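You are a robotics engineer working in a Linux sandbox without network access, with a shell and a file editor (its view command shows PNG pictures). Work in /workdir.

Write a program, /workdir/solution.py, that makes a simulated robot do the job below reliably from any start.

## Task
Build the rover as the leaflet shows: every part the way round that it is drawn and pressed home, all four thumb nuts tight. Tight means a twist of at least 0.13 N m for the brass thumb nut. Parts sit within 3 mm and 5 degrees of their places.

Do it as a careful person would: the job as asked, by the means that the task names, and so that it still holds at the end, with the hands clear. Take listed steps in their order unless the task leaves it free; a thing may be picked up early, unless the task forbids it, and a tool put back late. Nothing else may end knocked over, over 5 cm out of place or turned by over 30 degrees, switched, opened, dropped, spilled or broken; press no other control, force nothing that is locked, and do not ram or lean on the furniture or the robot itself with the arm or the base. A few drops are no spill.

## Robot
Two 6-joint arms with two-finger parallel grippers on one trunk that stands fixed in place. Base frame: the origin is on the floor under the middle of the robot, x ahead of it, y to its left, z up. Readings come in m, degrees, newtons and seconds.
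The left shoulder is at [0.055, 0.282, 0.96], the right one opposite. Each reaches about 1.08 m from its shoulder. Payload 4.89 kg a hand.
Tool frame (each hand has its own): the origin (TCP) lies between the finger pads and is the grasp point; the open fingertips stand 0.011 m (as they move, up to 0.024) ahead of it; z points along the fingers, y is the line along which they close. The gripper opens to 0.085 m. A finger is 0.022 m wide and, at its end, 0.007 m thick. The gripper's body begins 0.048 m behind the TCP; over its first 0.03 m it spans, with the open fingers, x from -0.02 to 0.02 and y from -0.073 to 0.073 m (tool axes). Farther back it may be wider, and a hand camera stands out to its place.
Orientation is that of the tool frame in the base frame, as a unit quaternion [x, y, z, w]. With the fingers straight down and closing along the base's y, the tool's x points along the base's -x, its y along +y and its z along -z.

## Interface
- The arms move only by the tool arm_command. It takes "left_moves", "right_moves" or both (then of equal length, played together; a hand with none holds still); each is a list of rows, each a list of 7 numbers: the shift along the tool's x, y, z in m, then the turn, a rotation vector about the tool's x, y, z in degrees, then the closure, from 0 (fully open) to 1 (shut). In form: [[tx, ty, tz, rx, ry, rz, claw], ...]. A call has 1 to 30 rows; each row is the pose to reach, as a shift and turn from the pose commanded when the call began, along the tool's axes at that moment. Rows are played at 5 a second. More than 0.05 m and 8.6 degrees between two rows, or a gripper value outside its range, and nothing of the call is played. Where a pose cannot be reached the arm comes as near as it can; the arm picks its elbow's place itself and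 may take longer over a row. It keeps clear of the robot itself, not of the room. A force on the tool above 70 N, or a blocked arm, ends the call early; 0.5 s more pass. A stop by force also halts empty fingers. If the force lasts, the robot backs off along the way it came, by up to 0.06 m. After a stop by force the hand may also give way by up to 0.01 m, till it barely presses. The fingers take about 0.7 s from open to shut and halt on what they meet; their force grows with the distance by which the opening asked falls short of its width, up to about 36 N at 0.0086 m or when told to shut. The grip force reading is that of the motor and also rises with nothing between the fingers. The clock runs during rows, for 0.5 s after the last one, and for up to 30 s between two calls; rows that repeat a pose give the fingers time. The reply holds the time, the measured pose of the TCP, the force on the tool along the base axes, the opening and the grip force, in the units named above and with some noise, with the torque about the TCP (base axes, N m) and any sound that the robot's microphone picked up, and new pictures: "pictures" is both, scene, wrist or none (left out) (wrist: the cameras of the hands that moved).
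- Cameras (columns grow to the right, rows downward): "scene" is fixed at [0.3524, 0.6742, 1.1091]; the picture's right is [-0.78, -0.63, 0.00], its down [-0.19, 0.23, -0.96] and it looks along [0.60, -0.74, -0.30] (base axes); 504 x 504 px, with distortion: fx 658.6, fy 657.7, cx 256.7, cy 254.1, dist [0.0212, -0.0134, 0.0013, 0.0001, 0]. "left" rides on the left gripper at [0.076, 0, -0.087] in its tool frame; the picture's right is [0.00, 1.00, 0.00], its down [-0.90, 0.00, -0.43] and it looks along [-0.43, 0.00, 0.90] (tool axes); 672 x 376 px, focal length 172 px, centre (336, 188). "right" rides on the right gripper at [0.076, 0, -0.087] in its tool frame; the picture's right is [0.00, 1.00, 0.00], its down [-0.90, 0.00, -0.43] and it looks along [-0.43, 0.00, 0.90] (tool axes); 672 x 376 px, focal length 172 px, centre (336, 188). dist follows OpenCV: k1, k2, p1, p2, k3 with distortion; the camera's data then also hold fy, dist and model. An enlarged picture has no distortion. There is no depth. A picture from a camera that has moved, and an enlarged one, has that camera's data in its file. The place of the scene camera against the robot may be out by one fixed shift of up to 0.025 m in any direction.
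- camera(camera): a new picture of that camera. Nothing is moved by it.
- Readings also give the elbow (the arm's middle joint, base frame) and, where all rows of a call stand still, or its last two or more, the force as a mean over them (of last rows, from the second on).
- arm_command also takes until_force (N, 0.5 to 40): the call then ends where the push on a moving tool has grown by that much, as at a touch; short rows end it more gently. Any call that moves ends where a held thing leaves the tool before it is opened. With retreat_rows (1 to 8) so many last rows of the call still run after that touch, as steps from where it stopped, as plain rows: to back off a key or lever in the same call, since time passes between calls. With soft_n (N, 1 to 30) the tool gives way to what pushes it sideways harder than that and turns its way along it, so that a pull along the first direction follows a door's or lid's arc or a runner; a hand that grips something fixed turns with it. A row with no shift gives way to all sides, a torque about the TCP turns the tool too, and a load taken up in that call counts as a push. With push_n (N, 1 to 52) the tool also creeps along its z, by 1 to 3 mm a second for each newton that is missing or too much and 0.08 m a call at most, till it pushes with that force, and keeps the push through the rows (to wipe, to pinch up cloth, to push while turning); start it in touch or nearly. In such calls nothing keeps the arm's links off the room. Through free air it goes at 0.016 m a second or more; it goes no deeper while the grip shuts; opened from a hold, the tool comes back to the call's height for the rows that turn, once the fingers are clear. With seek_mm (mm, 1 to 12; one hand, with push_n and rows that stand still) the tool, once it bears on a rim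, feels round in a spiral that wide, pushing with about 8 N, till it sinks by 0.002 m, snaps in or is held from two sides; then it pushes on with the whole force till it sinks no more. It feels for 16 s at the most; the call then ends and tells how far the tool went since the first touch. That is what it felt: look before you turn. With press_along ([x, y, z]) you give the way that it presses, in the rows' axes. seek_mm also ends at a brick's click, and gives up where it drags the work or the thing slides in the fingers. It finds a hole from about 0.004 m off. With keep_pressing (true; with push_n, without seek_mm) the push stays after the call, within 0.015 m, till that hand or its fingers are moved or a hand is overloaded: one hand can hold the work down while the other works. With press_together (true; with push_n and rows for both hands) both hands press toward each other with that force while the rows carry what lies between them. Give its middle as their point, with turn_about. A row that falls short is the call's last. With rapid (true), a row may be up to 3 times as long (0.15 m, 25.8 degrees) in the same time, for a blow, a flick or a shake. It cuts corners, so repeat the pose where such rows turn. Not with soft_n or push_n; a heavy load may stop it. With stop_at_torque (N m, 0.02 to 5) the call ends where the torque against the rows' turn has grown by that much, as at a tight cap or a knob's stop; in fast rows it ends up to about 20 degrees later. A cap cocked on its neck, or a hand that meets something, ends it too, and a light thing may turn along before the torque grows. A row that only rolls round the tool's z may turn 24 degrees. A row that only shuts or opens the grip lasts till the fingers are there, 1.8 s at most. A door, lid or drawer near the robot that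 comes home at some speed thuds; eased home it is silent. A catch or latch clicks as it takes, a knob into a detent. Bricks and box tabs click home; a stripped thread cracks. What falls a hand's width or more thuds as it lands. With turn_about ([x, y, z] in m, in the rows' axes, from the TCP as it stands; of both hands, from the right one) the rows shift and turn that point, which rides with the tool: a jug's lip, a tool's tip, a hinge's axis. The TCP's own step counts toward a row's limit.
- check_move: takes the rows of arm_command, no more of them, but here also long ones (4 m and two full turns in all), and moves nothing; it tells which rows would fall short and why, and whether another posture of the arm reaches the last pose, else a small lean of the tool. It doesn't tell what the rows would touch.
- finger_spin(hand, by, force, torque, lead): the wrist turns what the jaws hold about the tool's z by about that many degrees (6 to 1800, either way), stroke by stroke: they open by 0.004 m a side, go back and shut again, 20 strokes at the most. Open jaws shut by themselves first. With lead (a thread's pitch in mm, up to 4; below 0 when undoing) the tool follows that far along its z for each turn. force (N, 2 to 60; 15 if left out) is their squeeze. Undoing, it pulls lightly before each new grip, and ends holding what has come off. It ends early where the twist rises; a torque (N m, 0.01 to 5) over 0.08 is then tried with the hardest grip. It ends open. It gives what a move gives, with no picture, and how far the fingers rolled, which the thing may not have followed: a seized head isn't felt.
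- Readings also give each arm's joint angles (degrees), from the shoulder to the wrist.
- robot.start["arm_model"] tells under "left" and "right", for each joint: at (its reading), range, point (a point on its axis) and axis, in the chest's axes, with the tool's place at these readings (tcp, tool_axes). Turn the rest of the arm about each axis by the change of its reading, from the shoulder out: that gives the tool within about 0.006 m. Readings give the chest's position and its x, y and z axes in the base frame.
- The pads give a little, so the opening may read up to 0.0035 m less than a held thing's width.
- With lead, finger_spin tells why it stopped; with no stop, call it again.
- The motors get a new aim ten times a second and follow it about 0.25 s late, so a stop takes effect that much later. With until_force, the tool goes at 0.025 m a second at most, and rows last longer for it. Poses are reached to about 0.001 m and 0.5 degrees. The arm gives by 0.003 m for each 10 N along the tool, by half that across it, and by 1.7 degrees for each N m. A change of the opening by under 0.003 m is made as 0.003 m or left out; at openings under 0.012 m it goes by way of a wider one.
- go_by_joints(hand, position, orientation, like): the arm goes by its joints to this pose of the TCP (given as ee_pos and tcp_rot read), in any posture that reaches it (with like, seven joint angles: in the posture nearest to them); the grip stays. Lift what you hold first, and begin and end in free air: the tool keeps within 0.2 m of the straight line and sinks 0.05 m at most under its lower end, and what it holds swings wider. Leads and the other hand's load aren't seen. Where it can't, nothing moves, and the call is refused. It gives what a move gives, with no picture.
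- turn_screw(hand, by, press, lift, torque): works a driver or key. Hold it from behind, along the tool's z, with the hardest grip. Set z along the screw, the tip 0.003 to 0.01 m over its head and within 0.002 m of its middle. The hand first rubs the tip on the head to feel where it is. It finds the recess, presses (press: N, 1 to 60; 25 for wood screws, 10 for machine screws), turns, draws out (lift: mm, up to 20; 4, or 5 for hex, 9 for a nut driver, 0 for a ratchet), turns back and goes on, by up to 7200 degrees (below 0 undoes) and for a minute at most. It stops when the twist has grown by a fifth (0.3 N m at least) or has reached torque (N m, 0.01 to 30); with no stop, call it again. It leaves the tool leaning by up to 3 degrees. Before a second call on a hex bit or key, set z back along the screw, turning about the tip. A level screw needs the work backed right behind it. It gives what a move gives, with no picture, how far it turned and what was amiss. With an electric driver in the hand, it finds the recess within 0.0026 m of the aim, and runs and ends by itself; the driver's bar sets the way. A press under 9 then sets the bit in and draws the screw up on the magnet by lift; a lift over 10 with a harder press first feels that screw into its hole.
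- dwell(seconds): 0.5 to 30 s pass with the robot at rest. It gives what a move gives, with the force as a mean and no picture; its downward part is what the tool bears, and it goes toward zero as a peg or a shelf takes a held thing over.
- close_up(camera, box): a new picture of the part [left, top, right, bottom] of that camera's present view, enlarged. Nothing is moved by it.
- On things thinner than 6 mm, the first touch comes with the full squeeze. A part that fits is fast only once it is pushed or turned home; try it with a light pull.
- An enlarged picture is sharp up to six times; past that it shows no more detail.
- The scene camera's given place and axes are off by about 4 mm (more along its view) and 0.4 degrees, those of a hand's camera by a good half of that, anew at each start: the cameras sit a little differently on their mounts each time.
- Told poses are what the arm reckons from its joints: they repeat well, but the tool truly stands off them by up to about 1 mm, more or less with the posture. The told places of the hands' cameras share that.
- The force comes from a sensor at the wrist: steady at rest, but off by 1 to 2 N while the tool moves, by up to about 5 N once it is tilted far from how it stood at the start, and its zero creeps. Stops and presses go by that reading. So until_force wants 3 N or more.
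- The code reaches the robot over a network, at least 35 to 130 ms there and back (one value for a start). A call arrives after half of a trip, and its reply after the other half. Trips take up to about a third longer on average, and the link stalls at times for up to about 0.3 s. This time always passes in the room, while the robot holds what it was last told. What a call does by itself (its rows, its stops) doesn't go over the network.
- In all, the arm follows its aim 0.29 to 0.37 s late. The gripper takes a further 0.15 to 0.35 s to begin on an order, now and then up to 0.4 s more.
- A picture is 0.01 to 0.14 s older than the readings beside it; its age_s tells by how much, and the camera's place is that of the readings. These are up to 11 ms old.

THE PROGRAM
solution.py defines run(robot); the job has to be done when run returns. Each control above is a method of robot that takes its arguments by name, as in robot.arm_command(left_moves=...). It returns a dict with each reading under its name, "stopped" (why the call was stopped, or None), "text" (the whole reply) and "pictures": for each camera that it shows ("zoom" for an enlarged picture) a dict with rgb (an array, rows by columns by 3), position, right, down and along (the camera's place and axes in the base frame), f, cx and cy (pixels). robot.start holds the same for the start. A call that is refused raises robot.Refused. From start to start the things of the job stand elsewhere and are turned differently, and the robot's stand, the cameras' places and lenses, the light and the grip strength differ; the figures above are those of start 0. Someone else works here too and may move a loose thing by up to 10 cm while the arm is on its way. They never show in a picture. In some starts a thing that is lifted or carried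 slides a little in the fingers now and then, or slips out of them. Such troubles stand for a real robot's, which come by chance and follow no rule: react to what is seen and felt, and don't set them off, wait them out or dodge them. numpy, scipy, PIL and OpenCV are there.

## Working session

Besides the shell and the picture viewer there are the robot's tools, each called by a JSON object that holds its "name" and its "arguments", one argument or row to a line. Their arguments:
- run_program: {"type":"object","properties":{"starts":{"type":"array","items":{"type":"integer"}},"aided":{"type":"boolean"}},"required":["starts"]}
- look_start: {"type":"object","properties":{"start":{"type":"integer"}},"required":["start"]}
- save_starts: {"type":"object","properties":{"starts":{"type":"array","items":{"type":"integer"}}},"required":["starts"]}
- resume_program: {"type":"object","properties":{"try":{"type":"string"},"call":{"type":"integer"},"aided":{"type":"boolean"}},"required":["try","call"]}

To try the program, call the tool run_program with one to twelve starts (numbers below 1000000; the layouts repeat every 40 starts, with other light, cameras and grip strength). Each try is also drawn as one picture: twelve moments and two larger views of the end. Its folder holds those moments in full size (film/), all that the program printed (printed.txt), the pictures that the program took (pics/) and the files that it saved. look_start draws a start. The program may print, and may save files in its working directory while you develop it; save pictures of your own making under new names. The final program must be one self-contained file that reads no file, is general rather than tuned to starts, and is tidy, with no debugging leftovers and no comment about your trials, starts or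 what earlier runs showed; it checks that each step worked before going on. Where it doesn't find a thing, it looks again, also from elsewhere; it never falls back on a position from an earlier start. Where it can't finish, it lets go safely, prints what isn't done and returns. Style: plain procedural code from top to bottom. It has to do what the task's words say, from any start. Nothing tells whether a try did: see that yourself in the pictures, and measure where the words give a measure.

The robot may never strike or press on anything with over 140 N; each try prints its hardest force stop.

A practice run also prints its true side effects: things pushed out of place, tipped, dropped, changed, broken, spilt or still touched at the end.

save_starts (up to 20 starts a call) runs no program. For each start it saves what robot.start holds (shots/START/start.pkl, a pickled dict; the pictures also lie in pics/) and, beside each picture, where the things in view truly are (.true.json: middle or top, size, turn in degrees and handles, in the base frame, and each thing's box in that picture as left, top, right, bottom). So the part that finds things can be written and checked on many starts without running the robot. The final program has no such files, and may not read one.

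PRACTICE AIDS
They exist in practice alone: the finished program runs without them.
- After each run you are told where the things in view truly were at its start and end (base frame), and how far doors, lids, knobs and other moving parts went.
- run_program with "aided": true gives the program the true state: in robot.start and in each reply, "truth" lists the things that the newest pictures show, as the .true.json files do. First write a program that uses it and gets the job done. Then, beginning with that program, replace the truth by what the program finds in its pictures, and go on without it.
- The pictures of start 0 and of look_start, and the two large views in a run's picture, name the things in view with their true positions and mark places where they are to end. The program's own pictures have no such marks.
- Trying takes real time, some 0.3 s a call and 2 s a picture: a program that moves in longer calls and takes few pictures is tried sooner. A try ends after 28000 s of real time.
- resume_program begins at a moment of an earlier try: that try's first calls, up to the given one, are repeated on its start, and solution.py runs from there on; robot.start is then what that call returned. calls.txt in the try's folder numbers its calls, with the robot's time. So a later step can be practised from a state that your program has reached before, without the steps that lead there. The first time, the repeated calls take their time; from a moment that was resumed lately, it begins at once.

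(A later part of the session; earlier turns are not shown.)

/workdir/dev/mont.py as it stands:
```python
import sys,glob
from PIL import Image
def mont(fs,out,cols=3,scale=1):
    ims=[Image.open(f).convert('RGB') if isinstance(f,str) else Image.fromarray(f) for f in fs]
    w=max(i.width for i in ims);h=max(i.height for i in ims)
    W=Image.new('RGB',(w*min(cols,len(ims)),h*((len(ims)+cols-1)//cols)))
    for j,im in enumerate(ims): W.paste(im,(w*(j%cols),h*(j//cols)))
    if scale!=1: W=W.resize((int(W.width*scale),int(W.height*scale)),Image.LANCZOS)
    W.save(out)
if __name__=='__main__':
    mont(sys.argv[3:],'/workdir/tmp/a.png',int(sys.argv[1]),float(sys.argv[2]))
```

```bash
cd /workdir; cat src/f_planning.py
```

```text
# ---------------------------------------------------------------- room to move

GROUND_CORNER, GROUND_CELLS = np.array([0.35, -0.65]), np.array([950, 1300])
MARGINS = np.array([0, 1.5, 3, 5, 8, 12], np.float32)
PARKING = {hand: placed(tool_down(0), [0.36, 0.36 * SIDE[hand], 1.1]) for hand in HANDS}
BENCH = {"middle": np.array([0.75, 0, TABLE]), "half width": 1.0, "site": np.eye(4)}  # set once the trays are found
CHANCE = np.random.default_rng(0)


def cells(points):
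    index = np.clip(np.rint((points[..., :2] - GROUND_CORNER) / MM).astype(int), 0, GROUND_CELLS - 1)
    return index[..., 0], index[..., 1]


def ground_of(things):
    """Height maps of the table with these things on it, widened by each margin and by the size of the arm's joints."""
    heights = np.full(GROUND_CELLS, TABLE, np.float32)
    for thing in things:
        for solid in moved(SHAPES[thing["kind"]], thing["pose"]):
            (x0, x1), (y0, y1) = cells(np.array([solid["corners"].min(0), solid["corners"].max(0)]))
            spots = np.mgrid[x0 : x1 + 1, y0 : y1 + 1].transpose(1, 2, 0) * MM + GROUND_CORNER
            upward = solid["normals"][:, 2] + 1e-9
            levels = (solid["offsets"] - spots @ solid["normals"][:, :2].T) / upward
            top, bottom = levels[..., upward > 0].min(-1), levels[..., upward < 0].max(-1)
            window = heights[x0 : x1 + 1, y0 : y1 + 1]
            np.maximum(window, np.where(top >= bottom, top, 0), out=window)
    discs = [(np.hypot(*np.mgrid[-int(r) : int(r) + 1, -int(r) : int(r) + 1]) <= r).astype(np.uint8) for r in MARGINS]
    return np.stack([cv2.dilate(heights, disc) for disc in discs + [np.ones((101, 101), np.uint8)]], -1)


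def clearance(ground, poses, points, upward=1.0):
    """For each pose, the least room (mm, up to the last margin) round these points; room under them counts upward times."""
    rooms = np.zeros(len(poses))
    levels, columns = ground.reshape(-1, ground.shape[-1]), np.float32(np.c_[points, np.ones(len(points))].T)
    poses = np.float32(shift(*MM / 2 - GROUND_CORNER) @ poses)[:, :3]
    for first in range(0, len(poses), 100):
        x, y, z = (poses[first : first + 100].swapaxes(0, 1).reshape(-1, 4) @ columns).reshape(3, -1)
        cell = np.int32(x / MM) * GROUND_CELLS[1] + np.int32(y / MM)
        cell[(cell < 0) | (cell >= len(levels))] = 0
        near = np.flatnonzero(z - levels[cell, -2] < MARGINS[-1] * MM)
        over = (z[near] - levels[cell[near], :-1].T.copy()) * np.float32(upward / MM)
        room = np.full(len(z), MARGINS[-1])
        room[near] = np.minimum(over, MARGINS[:, None]).max(0)
        rooms[first : first + 100] = room.reshape(-1, len(points)).min(1)
    return rooms


@functools.cache
def gripper_points(width, gap):
    """Points on the fingertips and on the rest of the gripper, opened by a gap on either side of a width (mm)."""
    opening = min(round(width + 2 * gap), 85)
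    solids = moved(gripper_shape(opening), shift(0, 0, (fingertip(width) - fingertip(opening)) * MM))
    tips = skin(solids[:4], 3 * MM)
    rest = np.vstack([skin(solids[2:-5], 7 * MM), skin(solids[-5:], 12 * MM)])
    return tips[tips[:, 2] > (fingertip(width) - 24) * MM], rest[rest[:, 2] < (fingertip(width) - 24) * MM]


def crowding(ground, tools, width, gap=2.5):
    """How cramped the gripper is at each pose; infinite where it would touch something."""
    tips, rest = gripper_points(width, gap)
    room = clearance(ground, tools, tips, 2.0)
    cost = np.where(room > 1.2, 3 / np.maximum(room, 1), np.inf)
    room = clearance(ground, tools[cost < np.inf], rest)
    cost[cost < np.inf] += np.where(room > 3.5, 8 / np.maximum(room, 1), np.inf)
    return cost


def strain(ground, hand, tools, slack=0.0):
    """How awkward each pose is for an arm; infinite where it is out of reach or the wrist would touch something."""
    arm = posture(hand, tools)
    joints = arm["joints"]
    aside = SIDE[hand] * (joints[..., 1] - BENCH["middle"][1])
    free = joints[..., 2] - ground[(*cells(joints), -1)] > 0.065 - 0.005 * slack
    free &= (aside > -0.3 - 0.05 * slack) & (aside < BENCH["half width"] + 0.015 * slack)
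    free &= norm((joints - PARKING[OTHER[hand]][:3, 3])[..., :2]) > 0.25 - 0.04 * slack
    able = (arm["stretch"] < 0.809 + 0.005 * slack) & (arm["stretch"] > 0.25)
    able &= (abs(arm["yaw"]) < 62 + 4 * slack) & (abs(arm["roll"]) < 168 + 8 * slack)
    cost = (np.maximum(arm["stretch"] - 0.74, 0) / 0.06) ** 2 + np.maximum(arm["stretch"] - 0.798, 0) / 0.003
    cost += 0.5 * (arm["roll"] / 160) ** 2 + np.maximum(-aside[..., 0], 0) / 0.25
    return np.where(able & free.all(-1), cost, np.inf)


# ---------------------------------------------------------------- choosing grasps

# Per kind: the axis that the fingers close along, the width there and the middle of the hold (mm).
GRIPS = {
    "chassis": [(X, 32, (0, -12, 20)), (Y, 54, (0, -26, 20)), (X, 78.8, (0, 42, 42)), (X, 78.8, (0, -76, 42))],
    "bumper": [(Y, 15, (x, 0, 6)) for x in (0, -26, 26)] + [(Z, 18, (x, 0, 3)) for x in (0, -14, 14)],
    "battery": [(X, 26, (0, 0, 8.5)), (Z, 17, (0, 0, 8.5)), (Y, 48, (0, 0, 8.5))],
    "red motor": [(X, 19, (0, 6, 11)), (X, 19, (0, 22, 11)), (Z, 22.5, (0, 8, 11)), (Y, 66, (0, 0, 11))],
    "wheel": [(X, 56, (0, 0, 0))],
    "spacer": [(X, 12.9, (0, 0, 0)), (X, 12.9, (0, 0, 8)), (X, 12.9, (0, 0, -8))],
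    "deck": [(axis, width, (0, -4 if width < 20 else -6, z)) for axis, width in ((X, 17.4), (Y, 45.4)) for z in (9, 13)],
    "nut": [(X, 19.8, (0, 0, 6.7))],
    "board": [(X, 42.2, (0, -2, 4)), (Y, 59, (0, -0.5, 2))],
    "lamp": [(X, 17.8, (0, 0, 6)), (Z, 26.8, (0, 0, 7.2))],
    "sensor": [(X, 44.8, (0, -3, 14)), (Y, 13.5, (0, 1.5, 14)), (Z, 31, (0, -2, 8.5))],
}
GRIPS["blue motor"] = GRIPS["red motor"]
# Per kind: the axes that may point up while it is put down to be taken anew.
RESTS = {"bumper": [Y, X, -X], "spacer": [Z, Y], "nut": [Z, Y], "lamp": [Y], "wheel": [Y, -Z], "sensor": [-Y, Y]}
RESTS.update({kind: [Z, X, -X] for kind in ("battery", "red motor", "blue motor")})
REGRASP = 6.0  # the cost of putting a part down to take it anew
ELBOW_ROOM = 0.022  # what is kept free round the rover (m)


def twins(kind, pose):
    """The poses at which a part looks and fits the same as at this one, beginning with its x axis level."""
    if kind not in ROUND:
        return [pose, pose @ turn(Z, 180)] if kind == "bumper" else [pose]
    pose = pose @ turn(Z, heading(pose[2, :2]) + 90) if abs(pose[2, 2]) < 0.999 else pose
    ends = [pose, pose @ turn(X, 180)] if kind == "spacer" else [pose]
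    return [end @ turn(Z, spun) for end in ends for spun in range(0, 360, 15)]


@functools.cache
def grasps_for(kind):
    """Ways to hold a part: tool poses in its frame, widths (mm) and how poor each hold is."""
    surface = skin(SHAPES[kind], 1.5 * MM)
    poses, widths, costs = [], [], []
    for axis, width, middle in GRIPS[kind]:
        second_best = 2.0 * (kind != "bumper" and width != GRIPS[kind][0][1])
        tip, base = fingertip(width), shift(*np.array(middle) * MM) @ swing(Y, axis)
        points = apply(inv(base), surface) / MM
        points = points[norm(points) < 70]
        beyond = abs(points[:, 1]) - width / 2
        faces = [(abs(beyond) < 0.8) & (side * points[:, 1] > 0) & (norm(points[:, ::2]) < 11) for side in (-1, 1)]
        asides = (0,) if kind == "spacer" else (-6, 0, 6)
        for tilt, aside, depth in itertools.product(range(0, 360, 15), asides, (1.5, 3, 4.5, 7, 10)):
            local = turn(Y, tilt) @ shift(aside * MM, 0, (depth - tip) * MM)
            x, _, z = abs(apply(inv(local), points * MM).T[0]) / MM, *apply(inv(local), points * MM).T[1:] / MM
            fingers = (x < 12) & ((beyond < 11) & (z < tip + 1.2) | (beyond < 17) & (z < tip - 5))
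            links = (x < 19) & (beyond < 37) & (z < tip - 37)
            touched = (beyond > 0.8) & (fingers | links) | (x < 40) & (z < -44)
            cover = min(((x < 10.5) & (z < tip - 0.5))[face].mean() for face in faces)
            if cover > 0.35 and not touched.any():
                poses += [base @ local, base @ local @ turn(Z, 180)]
                widths += [width] * 2
                costs += [second_best + 3 * (1 - cover) ** 2 + abs(aside) / 15 + norm(np.array(middle) - middle_of(kind) / MM) / 40] * 2
    return np.array(poses), np.array(widths), np.array(costs)


def hold_costs(kind, poses, ground, leaning):
    """The cost of each grasp with each hand for a part at each pose; leaning is the tool's tilt that costs one."""
    grasps, widths, _ = grasps_for(kind)
    tools = np.array(poses)[:, None] @ grasps
    tilt = angle(tools[..., :3, 2], -Z)
    costs = np.full((2, *tilt.shape), np.inf)
    fair = (tilt < 61) & (abs(tools[..., 2, 1]) < 0.75)
    for index, hand in enumerate(HANDS):
        raised = strain(ground, hand, shift(0, 0, 0.04) @ tools[fair], 0.8) < np.inf
        costs[index][fair] = np.where(raised, strain(ground, hand, tools[fair]), np.inf)
    for width in set(widths):
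        these = (costs.min(0) < np.inf) & (widths == width)
        costs[:, these] += crowding(ground, tools[these], width)
    return (costs + (tilt / leaning) ** 2 + 3 * abs(tools[..., 2, 1])).transpose(1, 0, 2)


def off_site(points):
    """How far points, given in the chassis' frame, are from the ground that the rover and the fitting of its wheels take up."""
    body, wheels = abs(points[..., :2]) - [0.054, 0.088], abs(points[..., :2] + [0, 0.006]) - [0.09, 0.028]
    return np.minimum(norm(np.maximum(body, 0)), norm(np.maximum(wheels, 0)))


def way_stations(kind, things, ground, spins):
    """Poses with these orientations at which a part can be put down on free and level places, to be taken anew."""
    grid = level_grid(BENCH["middle"], (0.13, 0.46), 0.01).reshape(-1, 3)
    bumpy = cv2.Laplacian(ground[..., 0], cv2.CV_32F) != 0
    low, tall = (cv2.distanceTransform(np.uint8(~taken), cv2.DIST_L2, 3)[cells(grid)] * MM for taken in (bumpy, ground[..., 0] > 0.765))
    room = np.minimum(low - size_of(kind), 0.025) + 0.3 * np.minimum(tall, 0.12) - 0.1 * np.maximum(grid[:, 0] - 0.7, 0)
    room[(low < min(size_of(kind) + 0.005, 0.05)) | (ground[(*cells(grid), 0)] > TABLE + 0.006)] = -np.inf
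    room[off_site(apply(inv(BENCH["site"]), grid)) < size_of(kind) + ELBOW_ROOM] = -np.inf
    poses = []
    for side in (-0.2, 0.2, 0, -0.4, 0.4):
        spot = grid[np.argmax(room - 0.25 * abs(grid[:, 1] - BENCH["middle"][1] - side))]
        if room.max() > -np.inf:
            for spin, yaw in itertools.product(spins, range(0, 360, 30)):
                rest = placed(turn(Z, yaw) @ spin, 0)
                middle = apply(rest, middle_of(kind))
                poses.append(shift(*spot[:2] - middle[:2], floor_at(things, spot) - foot(kind, rest)) @ rest)
        room[norm(grid - spot) < 0.08] = -np.inf
    return poses


def resting_places(kind, things, ground):
    return way_stations(kind, things, ground, [swing(up, Z) for up in RESTS.get(kind, [Z])])


def next_move(thing, goals, things, dearness=0.0, variety=0.0):
    """The first pick and place on the easiest way to take a thing to one of the goals; variety shuffles the grasps."""
    kind = thing["kind"]
    others = [other for other in things if other is not thing]
    ground = ground_of(others)
    grasps, widths, poor = grasps_for(kind)
    poor = poor + variety * CHANCE.random(len(poor))
    starts = twins(kind, thing["pose"])
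    taking = hold_costs(kind, starts, ground, 45) + poor
    leaving = hold_costs(kind, goals, ground, 30) + np.reshape(dearness, (-1, 1, 1))
    if kind == "nut":
        leaving[:, :, (norm(grasps[:, :2, 3]) > 0.1 * MM) | (grasps[:, 2, 2] > 0)] = np.inf
    targets = list(goals)
    if (taking.min(0) + leaving.min(0)).min() > 2 * REGRASP and kind != "chassis":
        stations = resting_places(kind, others, ground)
        holding = hold_costs(kind, stations, ground, 45) if stations else leaving[:0]
        direct = leaving
        for _ in range(3):
            onward = (holding + poor + leaving.min(0)).min((1, 2))
            leaving = np.vstack([direct, holding + onward[:, None, None] + REGRASP])
        targets += stations
    total = taking.min(0) + leaving.min(0)
    hand, grasp = np.unravel_index(total.argmin(), total.shape)
    if total[hand, grasp] == np.inf:
        return None
    target = leaving[:, hand, grasp].argmin()
    return {
        "hand": HANDS[hand],
        "from": starts[taking[:, hand, grasp].argmin()],
        "to": targets[target],
        "goal": target if target < len(goals) else None,
        "grasp": grasps[grasp],
        "width": widths[grasp],
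        "cost": total[hand, grasp],
    }


# ---------------------------------------------------------------- the rover, as the leaflet has it


def seat(x, y, z, spin=np.eye(4)):
    return shift(x * MM, y * MM, z * MM) @ spin


# Per step: the kind of part, its seats in the chassis' frame, and how deep (mm) it goes into them.
STEPS = [
    ("battery", [seat(0, -26, 17)], 6),
    ("bumper", [seat(0, 76, 24)], 6),
    ("red motor", [seat(41, -26, 17)], 6),
    ("blue motor", [seat(-41, -26, 17)], 6),
    ("wheel", [seat(side * 66, -6, 28.4, turn(Y, side * 90)) for side in (-1, 1)], 11),
    ("spacer", [seat(x, y, 31) for x, y in POSTS], 36),
    ("deck", [seat(0, -8, 45)], 8),
    ("nut", [seat(x, y, 48) for x, y in POSTS], 5),
    ("board", [seat(0, -14, 59)], 10),
    ("sensor", [seat(0, 62, 56)], 7),
    ("lamp", [seat(0, -72, 55)], 6),
]


def in_the_way(thing, sites):
    """For each site, whether a thing would have to be moved before the rover is built there."""
    near = off_site(apply(inv(sites) @ thing["pose"], corners_of(thing["kind"]))).min(-1) < ELBOW_ROOM
    return near & (thing["kind"] not in (*LEVEL, "deck", "wheel"))


def building_sites(chassis, things, bother):
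    """Poses for the chassis that are in easy reach, with their costs; bother is the cost of each part in the way."""
    ground = ground_of([thing for thing in things if thing["kind"] in (*LEVEL, "deck", "wheel") and thing is not chassis])
    middle = BENCH["middle"]
    poses = [shift(*spot) @ turn(Z, yaw) for spot in level_grid(middle, (0.12, 0.08), 0.01).reshape(-1, 3) for yaw in range(-180, 1, 15)]
    poses = np.array([chassis["pose"]] + poses)
    footprint = level_grid([0, 0, 0.008], (0.054, 0.088), 0.006).reshape(-1, 3)
    footprint = np.vstack([footprint, level_grid([0, -0.006, 0.004], (0.096, 0.03), 0.006).reshape(-1, 3)])
    room = clearance(ground, poses, footprint, 20.0)
    costs = np.where(room > 1, 12 / np.maximum(room, 1), np.inf) + bother * sum(in_the_way(thing, poses) for thing in things)
    costs += np.maximum(middle[0] - 0.15 - apply(poses, footprint)[..., 0].min(1), 0) / 0.01
    costs += np.maximum(poses[:, 0, 3] - middle[0] + 0.02, 0) / 0.05
    for x, y in POSTS:
        tools = tool_down(0) + np.zeros((len(poses), 1, 1))
        tools[:, :3, 3] = apply(poses, np.array([x, y, 100]) * MM)
        left, right = (np.minimum(strain(ground, hand, tools), 3) for hand in HANDS)
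        costs += 0.15 * left + 0.35 * right + 2 * (np.minimum(left, right) > 1)
    costs += np.maximum(-poses[:, 0, 1], 0) * 10
    costs[1:] += 1
    best = np.argsort(costs)[:60]
    return list(poses[best]), costs[best]
```

```bash
cd /workdir; cat src/g_motion.py src/h_survey.py; cat dev/wrap.py dev/build.py dev/lg.sh dev/ed.py
```

```text
# ---------------------------------------------------------------- moving the arms

NOW = {}  # the robot and its latest readings
CLAW = {hand: 0.0 for hand in HANDS}
HELD = {hand: None for hand in HANDS}  # the part in each hand, with its pose in the tool's frame
GAINS = {hand: np.zeros(3, np.float32) for hand in HANDS}
THINGS = []  # all that is known to be on the table; the chassis stands for the rover as far as it is built
SOUNDS = []  # the snaps and pops of the catches, in the order heard
STILL = np.eye(4)


class Trouble(Exception):
    """An attempt that went wrong."""


def ask(control, **arguments):
    """Calls one of the robot's controls, keeps the readings and sees that no part has got away."""
    try:
        NOW.update(getattr(NOW["robot"], control)(**arguments))
    except NOW["robot"].Refused as refusal:
        raise Trouble(f"the robot refused: {refusal}") from None
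    SOUNDS.extend(re.findall("snap|pop", " ".join(re.findall("heard:.*", NOW["text"]))))
    for hand, load in HELD.items():
        if load and opening(hand) < load["width"] - 4:
            load["width"] = opening(hand)
            HELD[hand] = load if opening(hand) > 2 else None
            NOW["lost at"] = placed(tool(hand), [*tool(hand)[:2, 3], TABLE + 0.02])[:3, 3]
            raise Trouble(f"the {load['kind']} slipped in the fingers")
    return NOW["stopped"]


def tool(hand):
    pose = shift(*NOW[hand + "_ee_pos"])
    pose[:3, :3] = Rotation.from_quat(NOW[hand + "_tcp_rot"]).as_matrix()
    return pose


def opening(hand):
    return NOW[hand + "_opening"] / MM


def roll(hand):
    return float(posture(hand, tool(hand))["roll"])


def rows(hand, steps):
    return {hand + "_moves": [[*step[:3, 3].tolist(), *rotvec(step).tolist(), CLAW[hand]] for step in steps]}


def act(hand, steps, **options):
    """Plays steps that are given in the tool's frame; returns why they were stopped, if they were."""
    return ask("arm_command", pictures="none", **rows(hand, steps), **options)


def play(paths, **options):
    """Moves hands together through their lists of poses; returns why they were stopped, if they were."""
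    count = max(len(path) for path in paths.values())
    paths = {hand: [tool(hand), *path, *path[-1:] * (count - len(path))] for hand, path in paths.items()}
    for first in range(0, count, 30):
        moves = {}
        for hand, path in paths.items():
            moves.update(rows(hand, inv(path[first]) @ np.array(path[first + 1 : first + 31])))
        if ask("arm_command", pictures="none", **moves, **options):
            break
    return NOW["stopped"]


def grip(hand, width):
    """Sets the fingers to a width in mm; zero shuts them with full force."""
    CLAW[hand] = closure(width)
    act(hand, [STILL])


def sweep(hand, start, end, step, degrees=8.0, eased=False):
    """Poses on the straight way to the end, with the wrist rolling the way round that it can."""
    change = inv(start) @ end
    tip = swing(Z, change[:3, 2])
    twist = heading((inv(tip) @ change)[:3, 0])
    twist += 360 * round((posture(hand, end)["roll"] - posture(hand, start)["roll"] - twist) / 360)
    length = max(norm(change[:3, 3]) / step, np.hypot(norm(rotvec(tip)), twist) / degrees)
    shares = np.linspace(0, 1, int(np.ceil(length * (1.5 if eased else 1) + 0.01)) + 1)[1:]
    shares = shares**2 * (3 - 2 * shares) if eased else shares
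    return [placed(start @ turn(rotvec(tip), s) @ turn(Z, twist * s), apply(start, s * change[:3, 3])) for s in shares]


def outer_points(hand):
    """Points that bound the gripper and what it holds."""
    points = [solid["corners"] for solid in gripper_shape(85) + gripper_shape(0)[:2]]
    if HELD[hand]:
        points.append(apply(HELD[hand]["pose"], corners_of(HELD[hand]["kind"])))
    return np.vstack(points)


def airspace():
    """Height maps of what the arms must pass over on their way: the leaflet, and all else up to the tallest thing."""
    tops = [apply(thing["pose"], corners_of(thing["kind"]))[:, 2].max() for thing in THINGS if thing["kind"] != "leaflet"]
    return NOW["leaflet"], max([TABLE + 0.06, *tops]) + 0.015


def aloft(hand, tools):
    """Whether the arm can take each of these poses, well clear of all things."""
    ground, roof = airspace()
    spots = apply(np.array(tools), outer_points(hand))
    clear = (spots[..., 2] > np.maximum(ground[(*cells(spots), -1)] - 0.04, roof)).all(1)
    return clear & (strain(ground, hand, np.array(tools), 1.0) < np.inf)


def route(hand, goal):
    """Rapid rows to a pose: up, across at a safe height and down."""
    start = tool(hand)
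    shoulder = np.array([0.06, 0.42 * SIDE[hand], 0])
    for rise, reach in sorted(itertools.product(np.arange(0.8, 1.15, 0.01), np.arange(1.1, 0.6, -0.03)), key=lambda p: p[0] - p[1]):
        ends = []
        for pose in (start, goal):
            out = (pose[:3, 3] - shoulder) * [1, 1, 0]
            ends.append(placed(pose, shoulder + unit(out) * min(norm(out), reach) + Z * max(pose[2, 3], rise)))
        if aloft(hand, ends).all() and aloft(hand, sweep(hand, *ends, 0.04, 15)).all():
            break
    else:
        raise Trouble("no clear way for the arm")
    path = []
    for a, b, step in ((start, ends[0], 0.04), (*ends, 0.06 if HELD[hand] else 0.12), (ends[1], goal, 0.04)):
        if abs(a - b).max() > 1e-4:
            path += sweep(hand, a, b, step, 24, eased=True)
    return path + [goal]


def travel(**goals):
    """Takes hands to poses through free air; a hand that isn't named gets out of the way, one given None stays."""
    for hand in HANDS:
        if hand not in goals and norm((tool(hand) - PARKING[hand])[:3, 3]) > 0.03:
            goals[hand] = PARKING[hand]
    goals = {hand: goal for hand, goal in goals.items() if goal is not None}
    stopped = play({hand: route(hand, goal) for hand, goal in goals.items()}, rapid=True)
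    if stopped or any(norm((tool(hand) - goal)[:3, 3]) > 0.012 for hand, goal in goals.items()):
        raise Trouble("the arm did not get there")


def glide(hand, goal, step=0.02, **options):
    """A short, straight move."""
    return play({hand: sweep(hand, tool(hand), goal, step)}, **options)


def feel_along(hand, poses, force):
    """Goes slowly through poses, till the tool touches something with a force."""
    starts = [tool(hand), *poses]
    return play({hand: [pose for a, b in zip(starts, poses) for pose in sweep(hand, a, b, 0.005, 3)]}, until_force=force)


# ---------------------------------------------------------------- looking


def picture_of(hand, box):
    """An enlarged picture of a part of a hand camera's view."""
    shot = NOW["robot"].close_up(camera=hand, box=[float(side) for side in box])["pictures"]["zoom"]
    return {
        "hand": hand,
        "camera": tool(hand) @ MOUNT,
        "f": shot["f"],
        "centre": np.array([shot["cx"], shot["cy"]]),
        "rgb": balanced(cv2.GaussianBlur(shot["rgb"].astype(np.float32), (0, 0), 0.7), GAINS[hand]),
        "blockers": [(gripper_shape(round(opening(hand))), tool(hand))],
    }


def snap(hand, point, radius):
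    """An enlarged picture of what lies within a radius of a point."""
    seen = apply(inv(tool(hand) @ MOUNT), point)
    whole = np.array([336, 188])
    half = whole * np.clip(172 * radius / seen[2] / 188, 1 / 6, 1)
    middle = np.clip(whole + 172 * seen[:2] / seen[2], half, 2 * whole - half)
    return picture_of(hand, [*middle - half, *middle + half])


def panorama(hand):
    """Four enlarged pictures of the view above the fingers, joined into one."""
    def joined(a, b, axis):
        gain = np.sqrt(np.median((a.take(-1, axis) + 1) / (b.take(0, axis) + 1)))
        return np.concatenate([a / gain, b * gain], axis)

    tiles = [picture_of(hand, [u, v, u + 192, v + 107]) for v in (0, 107) for u in (144, 336)]
    a, b, c, d = (tile["rgb"] for tile in tiles)
    return {**tiles[0], "rgb": joined(joined(a, b, 1), joined(c, d, 1), 0)}


def views_of(hand, point, radius, count, distance=0.2):
    """Pictures of a place from several sides."""
    toward = heading(point - [0.06, 0.42 * SIDE[hand], 0])
    tools = np.array([tool_down(yaw, lean, toward) for lean in (0, 12, 24, 36) for yaw in range(0, 360, 15)])
    tools = np.array([placed(pose, point - apply(pose @ MOUNT, far * Z)) for far in (distance, distance + 0.05) for pose in tools])
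    sights, rolls = (tools @ MOUNT)[:, :3, 2], posture(hand, tools)["roll"]
    costs = np.where(aloft(hand, tools), strain(NOW["leaflet"], hand, tools), np.inf) + angle(tools[:, :3, 2], -Z) / 30
    costs += np.maximum(angle(sights, -Z) - 35, 0) / 10 + (norm(tools[:, :3, 3] - point) - distance) / 0.03
    if costs.min() == np.inf:
        raise Trouble("the place is out of reach")
    CLAW[hand] = CLAW[hand] if HELD[hand] else 0.0
    pictures = []
    for _ in range(count):
        best = np.argmin(costs + abs(rolls - roll(hand)) / 200)
        costs += np.maximum(44 - angle(sights, sights[best]), 0) / 6
        travel(**{hand: tools[best]})
        pictures.append(snap(hand, point, radius))
    return pictures


# ---------------------------------------------------------------- keeping track of the things

BUILT = []  # kind and seat of each part that is in the rover


def of_kind(kind):
    return [thing for thing in THINGS if thing["kind"] == kind]


def rover():
    return of_kind("chassis")[0]


def centre(thing):
    return apply(thing["pose"], middle_of(thing["kind"]))


def besides(thing):
    return [other for other in THINGS if other is not thing]


def built_in():
    return [{"kind": kind, "pose": rover()["pose"] @ seat} for kind, seat in BUILT]


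def still_loose(kind):
    return COUNT[kind] - [built for built, _ in BUILT].count(kind)


def behind(pictures, things):
    """The pictures, with these things counted among what may hide others."""
    return [{**picture, "blockers": picture["blockers"] + [(SHAPES[t["kind"]], t["pose"]) for t in things]} for picture in pictures]


def neighbours(thing):
    """The things near enough to hide some of a thing."""
    near = [t for t in besides(thing) if norm(centre(t) - centre(thing)) < size_of(t["kind"]) + size_of(thing["kind"]) + 0.02]
    return [t for t in near if t["kind"] != "leaflet"]


def find_fixtures():
    """Finds the trays, the leaflet and the chassis from high up."""
    area = np.array([0.78, 0, 0.75]), np.array([0.3, 0.5])
    for x, y in ((0.7, 0.2), (0.62, 0.16), (0.74, 0.25)):
        travel(**{hand: placed(tool_down(0, 15), [x, y * SIDE[hand], 1.12]) for hand in HANDS})
        pictures = [picture_of(hand, [112, 0, 560, 251]) for hand in HANDS]
        for hand, picture in zip(HANDS, pictures):
            gains = balance(picture)
            GAINS[hand] += gains
            picture["rgb"] = balanced(picture["rgb"], gains)
        found = discover("tan tray", pictures, area, [], 1)
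        if found:
            found.append(find_leaflet(found[0]["pose"], pictures))
            NOW["leaflet"] = ground_of(found[1:])
            for kind in ("white tray", "chassis"):
                found += discover(kind, pictures, area, found, 1)
        if len(found) == 4:
            THINGS[:] = found
            BENCH.update({"middle": (found[0]["pose"] + found[2]["pose"])[:3, 3] / 2, "half width": 0.6})
            return
    raise Trouble("the trays and the chassis were not found")


def calibrate_camera(hand):
    """Finds how a camera sits on its mount, from views of the chassis all round."""
    pictures = views_of(hand, centre(rover()), 0.1, 3, 0.22)
    rover()["pose"] = settle_on("chassis", rover()["pose"], pictures[:1])["pose"]
    calibrate(hand, rover(), pictures)
    scores = [agreement(SHAPES["chassis"], rover()["pose"], [picture]) for picture in pictures]
    note("calibrated", hand, ps(CORRECTION[hand]), ps(rover()["pose"]), np.round(scores, 2))  #D
    if min(scores) < max(SURE["chassis"], 0.5 * max(scores)):
        CORRECTION[hand] = np.eye(4)
        raise Trouble("the chassis was not where it had been")


def station(hand, point, yaw):
    """A pose that has the camera as near over a point as the arm can."""
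    for back in np.arange(0, 0.3, 0.005):
        pose = tool_down(yaw, min(12, 240 * back))
        pose = placed(pose, point - back * X - apply(pose, MOUNT[:3, 3]))
        if aloft(hand, [pose])[0] and posture(hand, pose)["stretch"] < 0.8:
            break
    return pose


def take_stock(offset=0.0):
    """Looks over the whole bench; keeps the things that are still in their places and finds the others anew."""
    CLAW.update(left=0.0, right=0.0)
    middle, pictures = BENCH["middle"], []
    for y in (-0.15, 0, 0.15):
        spots = {hand: np.array([middle[0] + offset, middle[1] + y + SIDE[hand] * (0.25 + abs(offset) / 2), 1.07]) for hand in HANDS}
        travel(**{hand: station(hand, spots[hand], -90 * SIDE[hand]) for hand in HANDS})
        pictures += [panorama(hand) for hand in HANDS]
    area = middle + 0.015 * Z, np.array([0.22, 0.48]) + abs(offset)
    earlier = [thing for thing in THINGS if thing["kind"] not in LEVEL]
    THINGS[:] = [thing for thing in THINGS if thing["kind"] in LEVEL]
    for thing in THINGS:
        if "tray" in thing["kind"]:
            thing["pose"] = fit(SHAPES[thing["kind"]], thing["pose"], showing(pictures, centre(thing)), (8, 5, 3, 1.5), FLAT)
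    found = [settle_on("chassis", rover()["pose"], pictures), *discover("chassis", pictures, area, [], 1)]
    rover()["pose"] = max(found, key=lambda thing: thing["score"])["pose"]
    keep("stock", "chassis", pictures, rover()["pose"], earlier=earlier)  #D
    note("rover in stock", ps(rover()["pose"]), np.round([thing["score"] for thing in found], 2))  #D
    for thing in earlier:
        again = settle_on(thing["kind"], thing["pose"], pictures, THINGS)
        if again["score"] > 1.1 * SURE[thing["kind"]] and not any(overlap(again, other) for other in THINGS + built_in()):
            THINGS.append(again)
    for kind in LOOKS:
        if kind not in LEVEL and still_loose(kind) > len(of_kind(kind)):
            THINGS.extend(discover(kind, pictures, area, THINGS + built_in(), still_loose(kind) - len(of_kind(kind))))
    note("stock", *["%s %.0f" % (t["kind"][:3], 100 * t["score"]) for t in THINGS])  #D


def search(kind):
    """Looks closely for a part that may lie any way up: where it left the fingers, and on the rover."""
    for point in (NOW.get("lost at", BENCH["middle"]), centre(rover())):
        if not of_kind(kind):
            pictures = behind(views_of(nearer_hand(point), point, 0.11, 3, 0.24), [rover()])
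            THINGS.extend(discover(kind, pictures, (point, 0.12), THINGS + built_in(), 1, tumbled=True))
            keep("search", kind, pictures, THINGS[-1]["pose"])  #D
    if not of_kind(kind):
        raise Trouble(f"the {kind} was not found")


def nearer_hand(point):
    return "left" if point[1] > 0 else "right"


def levelled(thing, pictures):
    """The thing, set exactly level if it is nearly so and the pictures allow it."""
    solids, pose = SHAPES[thing["kind"]], thing["pose"]
    up = max((sign * axis for axis in pose[:3, :3].T for sign in (-1, 1)), key=lambda axis: axis[2])
    level = fit(solids, placed(swing(up, Z) @ pose, pose[:3, 3]), pictures, (1.5, 1), (5, 5, 5, 0.001, 0.001, 5))
    suits = angle(up, Z) < 9 and agreement(solids, level, pictures) > 0.96 * thing["score"]
    return level if suits else pose


def examine(thing):
    """Looks at a thing from two sides and puts its pose right."""
    kind, point, known = thing["kind"], centre(thing), besides(thing) + built_in()
    views = views_of(nearer_hand(point), point, size_of(kind) + 0.025, 2, max(0.2, 2.2 * size_of(kind)))
    pictures = behind(views, neighbours(thing))
    found = [settle_on(kind, thing["pose"], pictures, known)]
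    if kind in ("nut", "bumper") or found[0]["score"] < 2 * SURE[kind]:
        found += discover(kind, pictures, (point, 0.03), known, 1)
    if kind not in LEVEL and max(candidate["score"] for candidate in found) < 1.7 * SURE[kind]:
        found += discover(kind, pictures, (point, 0.04), known, 1, tumbled=True)
    best = max(found, key=lambda candidate: candidate["score"])
    note("examine", kind, ps(thing["pose"]), "->", ps(levelled(best, pictures)), np.round([f["score"] for f in found], 2))  #D
    keep("examine", kind, pictures, best["pose"])  #D
    if best["score"] < SURE[kind]:
        THINGS[:] = THINGS if kind in LEVEL else besides(thing)
        raise Trouble(f"the {kind} is not where it was")
    thing.update(pose=levelled(best, pictures), score=best["score"])
    for other in neighbours(thing):
        if other is not rover():
            spread = (2, 2, 0.001, 0.001, 0.001, 0.5) if other["kind"] in LEVEL else (1.5, 1.5, 1.5, 1, 1, 1)
            other["pose"] = fit(SHAPES[other["kind"]], other["pose"], behind(views, [thing]), (3, 2, 1), spread)


# ================= development only
import time, pickle, base64, traceback, warnings
warnings.filterwarnings('ignore',message='Gimbal')
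np.set_printoptions(suppress=True,precision=2,linewidth=200)
DEV={'calls':CALLS0,'pics':[],'keep':[],'log':open('log.txt','w'),'t0':time.time()}
def ps(T): return '%s %s'%(np.round(T[:3,3]*1e3,1),np.round(Rotation.from_matrix(T[:3,:3]).as_euler('ZXY',degrees=True),1))
def hand_change(g,pose,load):
    a=inv(g)@pose; return placed(a@inv(load['expected']),(a-load['expected'])[:3,3])
def note(*a):
    print('%4.0f c%d'%(NOW.get('t',0),DEV['calls']),*a,file=DEV['log'],flush=True)
def keep(tag,kind,pictures,pose,**kw):
    small=[{**{k:v for k,v in p.items() if k not in('rgb','blockers')},'jpg':cv2.imencode('.png',np.clip(p['rgb'],0,255).astype(np.uint8))[1],'open':round(opening(p['hand']))} for p in pictures]
    with open('keep.pkl','ab') as f: pickle.dump(dict(tag=tag,kind=kind,pictures=small,pose=pose,call=DEV['calls'],built=list(BUILT),things=[dict(t) for t in THINGS],held={h:dict(v) if v else None for h,v in HELD.items()},corr=dict(CORRECTION),**kw),f)
def mark(name,**kw):
    if RESYNC:
        for h in HANDS:
            if norm((tool(h)-PARKING[h])[:3,3])>0.03 and name!='trouble': ask('go_by_joints',hand=h,position=list(NOW[h+'_ee_pos']),orientation=list(NOW[h+'_tcp_rot']),like=list(NOW[h+'_joint angles']))
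    state=dict(things=THINGS,built=BUILT,claw=CLAW,held=HELD,gains=GAINS,corr=CORRECTION,extra=kw,bench=BENCH,lost=NOW.get('lost at'))
    pickle.dump(state,open('state_%d.pkl'%DEV['calls'],'wb')); note('=== MARK',name,'cpu %.0f real %.0f'%(time.process_time(),time.time()-DEV['t0']))
class Spy:
    def __init__(s,r): s.r=r; s.start=r.start; s.Refused=r.Refused
    def __getattr__(s,n):
        def call(**k):
            try: o=getattr(s.r,n)(**k)
            except Exception as e: note('REFUSED',n,e); raise
            DEV['calls']+=1
            if n not in('close_up','check_move','camera'):
                hs=[h for h in HANDS if h+'_moves' in k or k.get('hand')==h]
                extra=[l for l in o['text'].split('\n') if l and not l.startswith(('t:','left_','right_','chest','left joints','right joints'))]
                if n=='go_by_joints': return o
                if extra or o['stopped'] or n!='arm_command' or len(k)>len(hs)+1+('rapid' in k)+('turn_about' in k):
                    print('%4.0f c%d   >'%(o['t'],DEV['calls']),n[:6].replace('arm_co',''),{a:(len(b) if 'moves' in a else np.round(b,2).tolist() if a=='press_along' else b) for a,b in k.items() if a not in('pictures','turn_about','press_along')},*['F%s T%s o%.1f'%(o[h+'_wrist_force'],o[h+'_torque'],o[h+'_opening']*1e3) for h in hs],re.sub(r'; the commanded pose[^|]*| \((left|right) hand\)|: the (force on the tool changed by as much as was|torque grew by the amount) asked','',' | '.join(extra)),file=DEV['log'],flush=True)
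            return o
        return call
real_run=run
real_persist=persist
def persist(step,*a):
    if step is get_bearings and THINGS or step is place_chassis and (BUILT or rover().get('placed')): return
    real_persist(step,*a)
    if step is place_chassis: rover()['placed']=True
    mark(a[0].split()[0] if a else step.__name__)
def run(robot):
    extra={}
    if STATE:
        s=pickle.loads(base64.b64decode(STATE)); THINGS[:]=s['things']; CLAW.update(s['claw']); HELD.update(s['held']); GAINS.update(s['gains']); CORRECTION.update(s['corr']); extra=s['extra']; BENCH.update(s['bench'])
        if s['lost'] is not None: NOW['lost at']=s['lost']
        for k,t in s['built']: add_to_rover(k,t)
    try:
        if 'experiment' in globals():
            NOW.update(robot.start,robot=Spy(robot),leaflet=ground_of(of_kind('leaflet'))); experiment(**extra)
        else: real_run(Spy(robot))
    except Exception:
        note(traceback.format_exc()); print(traceback.format_exc()[-300:])
    note('END cpu %.0f real %.0f'%(time.process_time(),time.time()-DEV['t0']))
"""build.py final | dev [state.pkl [experiment.py]]"""
import sys,glob,base64,re
src=''.join(open(f).read() for f in sorted(glob.glob('/workdir/src/*.py')))
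if sys.argv[1]=='final':
    src=''.join(l for l in src.splitlines(True) if not l.rstrip().endswith('#D'))
else:
    st=sys.argv[2] if len(sys.argv)>2 and sys.argv[2]!='-' else None
    src+='\nSTATE=%r\nCALLS0=%d\n'%(base64.b64encode(open(st,'rb').read()).decode() if st else '',int(re.search(r'state_(\d+)',st).group(1)) if st else 0)
    src+='RESYNC=%r\n'%(sys.argv[1]=='sync')+open('/workdir/dev/wrap.py').read()
    if len(sys.argv)>3: src+='\n'+open(sys.argv[3]).read()
compile(src,'solution.py','exec')
open('/workdir/solution.py','w').write(src)
#!/bin/bash
# lg.sh run from to : compact log
awk -v a=$2 -v b=$3 '{c=substr($2,2)+0} c>=a && c<=b' runs/$1/log.txt | grep -v "stroke\|'stop_at_torque': 0.19} .* o[0-9.]* $\|=== MARK held\|=== MARK trouble\|in seat? .* 0\.0[0-9]$" | sed "s/'\(left\|right\)_moves'/\1/g; s/'//g; s/until_force/uf/; s/  */ /g" | cut -c1-${4:-190}
def sub(p, a, b, new):
    s=open(p).read(); i=s.index(a); j=s.index(b,i) if b else len(s); open(p,'w').write(s[:i]+new+s[j:])
def rep(p, a, b):
    s=open(p).read(); assert s.count(a)==1,(s.count(a),a); open(p,'w').write(s.replace(a,b))
```

```bash
cd /workdir; ls runs | tail -8; grep -n "MARK\|TROUBLE" runs/029_start52/log.txt | grep -v "MARK held\|MARK trouble" | cut -c1-120
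```

```text
025_start34
026_start34
027_start34
028_start34
029_start40
029_start47
029_start52
029_start55
5:  32 c42 === MARK get_bearings cpu 47 real 151
14:  87 c56 === MARK place_chassis cpu 51 real 199
34: 116 c78 === MARK battery cpu 53 real 233
63: 179 c116 === MARK bumper cpu 61 real 310
83: 212 c138 === MARK red cpu 67 real 364
103: 244 c160 === MARK blue cpu 72 real 410
127: 290 c187 === MARK wheel cpu 78 real 471
151: 335 c214 === MARK wheel cpu 85 real 532
167: 369 c233 === MARK spacer cpu 97 real 588
183: 405 c252 === MARK spacer cpu 111 real 644
199: 442 c271 === MARK spacer cpu 125 real 702
215: 477 c290 === MARK spacer cpu 136 real 753
223: 495 c300 TROUBLE the deck slipped in the fingers
249: 575 c354 TROUBLE the deck did not go in
270: 631 c407 === MARK deck cpu 163 real 1008
310: 744 c452 === MARK nut cpu 172 real 1413
350: 859 c497 === MARK nut cpu 184 real 1847
390: 972 c542 === MARK nut cpu 193 real 2321
440:1120 c603 === MARK nut cpu 206 real 2759
458:1151 c623 === MARK board cpu 212 real 2807
486:1210 c654 TROUBLE the rover is not where it was
505:1255 c698 TROUBLE the rover is not where it was
524:1301 c743 === MARK sensor cpu 242 real 3041
544:1338 c765 === MARK lamp cpu 249 real 3094
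```

```bash
cd /workdir; cat dev/p1.py dev/core.py dev/t10.py dev/kv.py
```

```text
from core import *
import core
core.note=lambda *a:None
BASE=list(SHAPES['chassis'])
def clear(W,m):
    BENCH['site']=m['to']; s=''
    for t in [t for t in W if in_the_way(t,m['to'])]:
        o=[x for x in W if x is not t]; pl=resting_places(t['kind'],o,ground_of(o)); mm=next_move(t,pl,W) if pl else None
        s+=' [%s %s]'%(t['kind'],'%.0f'%mm['cost'] if mm else 'NONE')
        if mm: t['pose']=mm['to']
    return s
def sim(i,say=True):
    SHAPES['chassis']=list(BASE); corners_of.cache_clear()
    W=pickle.load(open(f'../tmp/w{i}.pkl','rb'))['things']; ch=[t for t in W if t['kind']=='chassis'][0]; t0=time.time()
    BENCH.update({'middle':np.mean([t['pose'][:3,3] for t in W if 'tray' in t['kind']],0),'half width':0.6})
    for t in W:
        if t['kind'] not in LEVEL and t['kind']!='deck':
            f=floor_at(W,t['pose'][:3,3]); d=f-foot(t['kind'],t['pose'])
            if abs(d)<.004 or d>0: t['pose']=shift(0,0,d)@t['pose']
    BENCH['site']=np.eye(4); G,c=building_sites(ch,W,1.2); m=next_move(ch,G,W,c); s='%d: site %.1f '%(i,c[0])
    if m is None: s+='CHASSIS STUCK'
    else:
        s+='%s%.1f %s y%.0f'%(m['hand'][0],m['cost'],np.round(m['to'][:2,3]*1e3),heading(m['to'][:,1]))+' w%d'%m['width']+clear(W,m); ch['pose']=m['to']
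    for kind,seats,_ in STEPS:
        seats=list(seats); s+=' |'+kind[:3]
        for t in [t for t in W if t['kind']==kind]:
            for k in range(5):
                goals=[(j,p) for j,st in list(enumerate(seats))[-2:] for p in twins(kind,ch['pose']@st)]
                m=next_move(t,[p for j,p in goals],W)
                if m is None: s+=' NONE'; j=0; break
                tl=lambda P:angle((P@m['grasp'])[:3,2],-Z)
                s+=' %s%.0f'%(m['hand'][0].upper(),m['cost'])+('(%.0f/%.0f)'%(tl(m['from']),tl(m['to'])) if max(tl(m['from']),tl(m['to']))>12 else '')+('' if m['goal'] is not None else '>')
                t['pose']=m['to']
                if m['goal'] is not None: j=goals[m['goal']][0]; break
            else: s+=' LOOP'; j=0
            if kind=='nut':
                THINGS[:]=[x for x in W if x is not t]
                try: steadying(seats[j])
                except Trouble: s+=' UNSTEADY'
            W[:]=[x for x in W if x is not t]; SHAPES['chassis']+=moved(SHAPES[kind],seats.pop(j)); corners_of.cache_clear()
    print(s,'%.0fs'%(time.time()-t0),flush=True)
if __name__=='__main__':
    t0=time.time(); print({k:len(grasps_for(k)[0]) for k in GRIPS},time.time()-t0,[len(p) for p in gripper_points(20,2.5)])
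    for i in sys.argv[1:]: sim(int(i))
import sys,glob,pickle,time,json,os
os.environ.setdefault('OMP_NUM_THREADS','1');os.environ.setdefault('OPENBLAS_NUM_THREADS','1')
sys.path.insert(0,'/workdir'); sys.path.insert(0,'/workdir/dev')
for _f in sorted(glob.glob('/workdir/src/*.py')): exec(compile(open(_f).read(),_f,'exec'))
cv2.setNumThreads(1)
from mont import mont
from data import load
from tools_truth import truth
np.set_printoptions(suppress=True,precision=2,linewidth=160)
def at(x,y,z,yaw=0,rx=0,ry=0): return shift(x,y,z)@turn(Z,yaw)@turn(X,rx)@turn(Y,ry)
def conv(p,hand=None,opening=85):
    T=np.eye(4); T[:3,0]=p['right'];T[:3,1]=p['down'];T[:3,2]=p['along'];T[:3,3]=p['position']
    u,s,vt=np.linalg.svd(T[:3,:3]); T[:3,:3]=u@vt
    op=int(round(p['opening']*1e3)) if 'opening' in p else opening
    return dict(camera=T,hand=hand or p['hand'],f=p['f'],centre=np.array([p['cx'],p['cy']]),rgb=cv2.GaussianBlur(p['rgb'].astype(np.float32),(0,0),0.7),blockers=[(gripper_shape(op),T@inv(MOUNT))])
def draw(p,items,k=1.0,crop=None,gain=1.0):
    sp=[edges_in(p,s,T,3/k)['spots'] for s,T in items]; im=np.clip(p['rgb']*gain,0,255).astype(np.uint8); lo=np.zeros(2)
    if crop is not None and len(sp[0]):
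        lo=np.maximum(sp[0].min(0)-crop,0).astype(int); hi=(sp[0].max(0)+crop).astype(int); im=im[lo[1]:hi[1],lo[0]:hi[0]]
    im=cv2.resize(im,None,fx=k,fy=k,interpolation=cv2.INTER_CUBIC)
    for uv in sp:
      for u,v in ((uv-lo)*k).astype(int):
        if 0<=v<im.shape[0] and 0<=u<im.shape[1]: im[v,u]=(0,255,0)
    return im
def ps(T): return '%s %s'%(np.round(T[:3,3]*1e3,1),np.round(Rotation.from_matrix(T[:3,:3]).as_euler('ZXY',degrees=True),2))
import warnings; warnings.filterwarnings('ignore',message='Gimbal')
def tiles(i):
    run=[r for r in sorted(glob.glob(f'/workdir/runs/*_start{i}')) if 6<=int(r.split('/')[-1][:3])<=9][0]
    ps=[load(f) for f in sorted(glob.glob(run+'/pics/*zoom.png'))]
    hands=['right','left']+[('right','left')[(k//4)%2] for k in range(24)]
    return [conv(p,h) for p,h in zip(ps,hands)]
def tposes(i):
    out=[]
    for t in truth(i):
        n=t['name']; c=np.array(t['centre']); y=t['yaw']
        for key,kind,dz in (('chassis','chassis',26.5),('battery','battery',8.5),('deck','deck',7),('red-ended','red motor',11),('blue-ended','blue motor',11),('spacer','spacer',0),('nut','nut',5.5),('bumper','bumper',3),('wheel','wheel',0)):
            if key in n: out.append((kind,at(*c,y+180)@shift(0,0,-dz*MM),t['tilt']))
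    return out
def stations(i):
    f=f'/workdir/tmp/st{i}.pkl'
    run=[r for r in sorted(glob.glob(f'/workdir/runs/*_start{i}')) if 6<=int(r.split('/')[-1][:3])<=9][0]
    ps=[load(f) for f in sorted(glob.glob(run+'/pics/*zoom.png'))]
    out=[conv(ps[0],'right'),conv(ps[1],'left')]
    for k in range(6):
        ts=sorted(ps[2+4*k:6+4*k],key=lambda t:(-round(t['cy']),-round(t['cx'])))
        a,b,c,d=[t['rgb'].astype(np.float32) for t in ts]
        def join(a,b,ax):
            g=np.sqrt(np.median((a.take(-1,ax)+1)/(b.take(0,ax)+1))); return np.concatenate([a/g,b*g],ax)
        out.append(conv({**ts[0],'rgb':join(join(a,b,1),join(c,d,1),0)},('right','left')[k%2]))
    for p in out[:2]:
        g=balance(p)
        for q in out:
            if q['hand']==p['hand']: q['rgb']=balanced(q['rgb'],g)
    return out

def note(*a): print(*a)
def keep(*a,**k): pass
from kv import *
for run in sorted(glob.glob('/workdir/runs/02[3-9]*/keep.pkl')):
    for k in kept(run.split('/')[-2]+'/'):
        if k['tag']=='examine' and k['kind'] in ('nut','deck'):
            P=setup(k); known=[t for t in THINGS if t['kind'] in LEVEL]
            t=settle_on(k['kind'],k['pose'],P,known); print(run.split('/')[-2][4:],k['call'],k['kind'],'%.2f'%t['score'],end=' '); r=right_way_round(t,P,known)
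            if r is not t: print('   FLIPPED',ps(r['pose']),r['score'])
print('stations')
for i in (7,12,14,21,25,26,27,28,38):
    W=pickle.load(open(f'../tmp/w{i}.pkl','rb'))['things']; P=stations(i)[2:]
    for h in HANDS: CORRECTION[h]=np.eye(4)
    T=tposes(i)
    for t in W:
        if t['kind']=='nut':
            tt=min((x for x in T if x[0]=='nut'),key=lambda x:norm((x[1]-t['pose'])[:2,3])); print(i,'true tilt',tt[2],end=' '); right_way_round(t,showing(P,centre(t)),W)
from core import *
def kept(run):
    out=[]
    with open(glob.glob(f'/workdir/runs/{run}*')[0]+'/keep.pkl' if not run.endswith('/') else f'/workdir/runs/{run}keep.pkl','rb') as f:
        while True:
            try: out.append(pickle.load(f))
            except EOFError: return out
def setup(k):
    CORRECTION.update(k['corr']); THINGS[:]=k['things']; HELD.update(k['held'])
    SHAPES['chassis']=chassis_shape()+[s for kk,t in k['built'] for s in moved(SHAPES[kk],t)]; corners_of.cache_clear()
    return [{**p,'rgb':cv2.imdecode(p['jpg'],1).astype(np.float32),'blockers':[(gripper_shape(p['open']),p['camera']@inv(MOUNT))]} for p in k['pictures']]
def show(ks,cols=3,scale=0.66,edges=True):
    ims=[]
    for k in ks:
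        for p in setup(k):
            im=draw(p,[(SHAPES[k['kind']],k['pose'])] if edges and k['pose'] is not None else []).copy(); cv2.putText(im,'%s %s c%d'%(k['tag'],k['kind'],k['call']),(5,20),0,0.7,(255,0,255),2); ims.append(im)
    mont(ims,'/workdir/tmp/a.png',cols,scale)
if __name__=='__main__':
    K=kept(sys.argv[1]+'/'); a,b=int(sys.argv[2]),int(sys.argv[3]); tags=sys.argv[4].split(',') if len(sys.argv)>4 else None
    show([k for k in K if a<=k['call']<=b and (not tags or k['tag'] in tags)])
```

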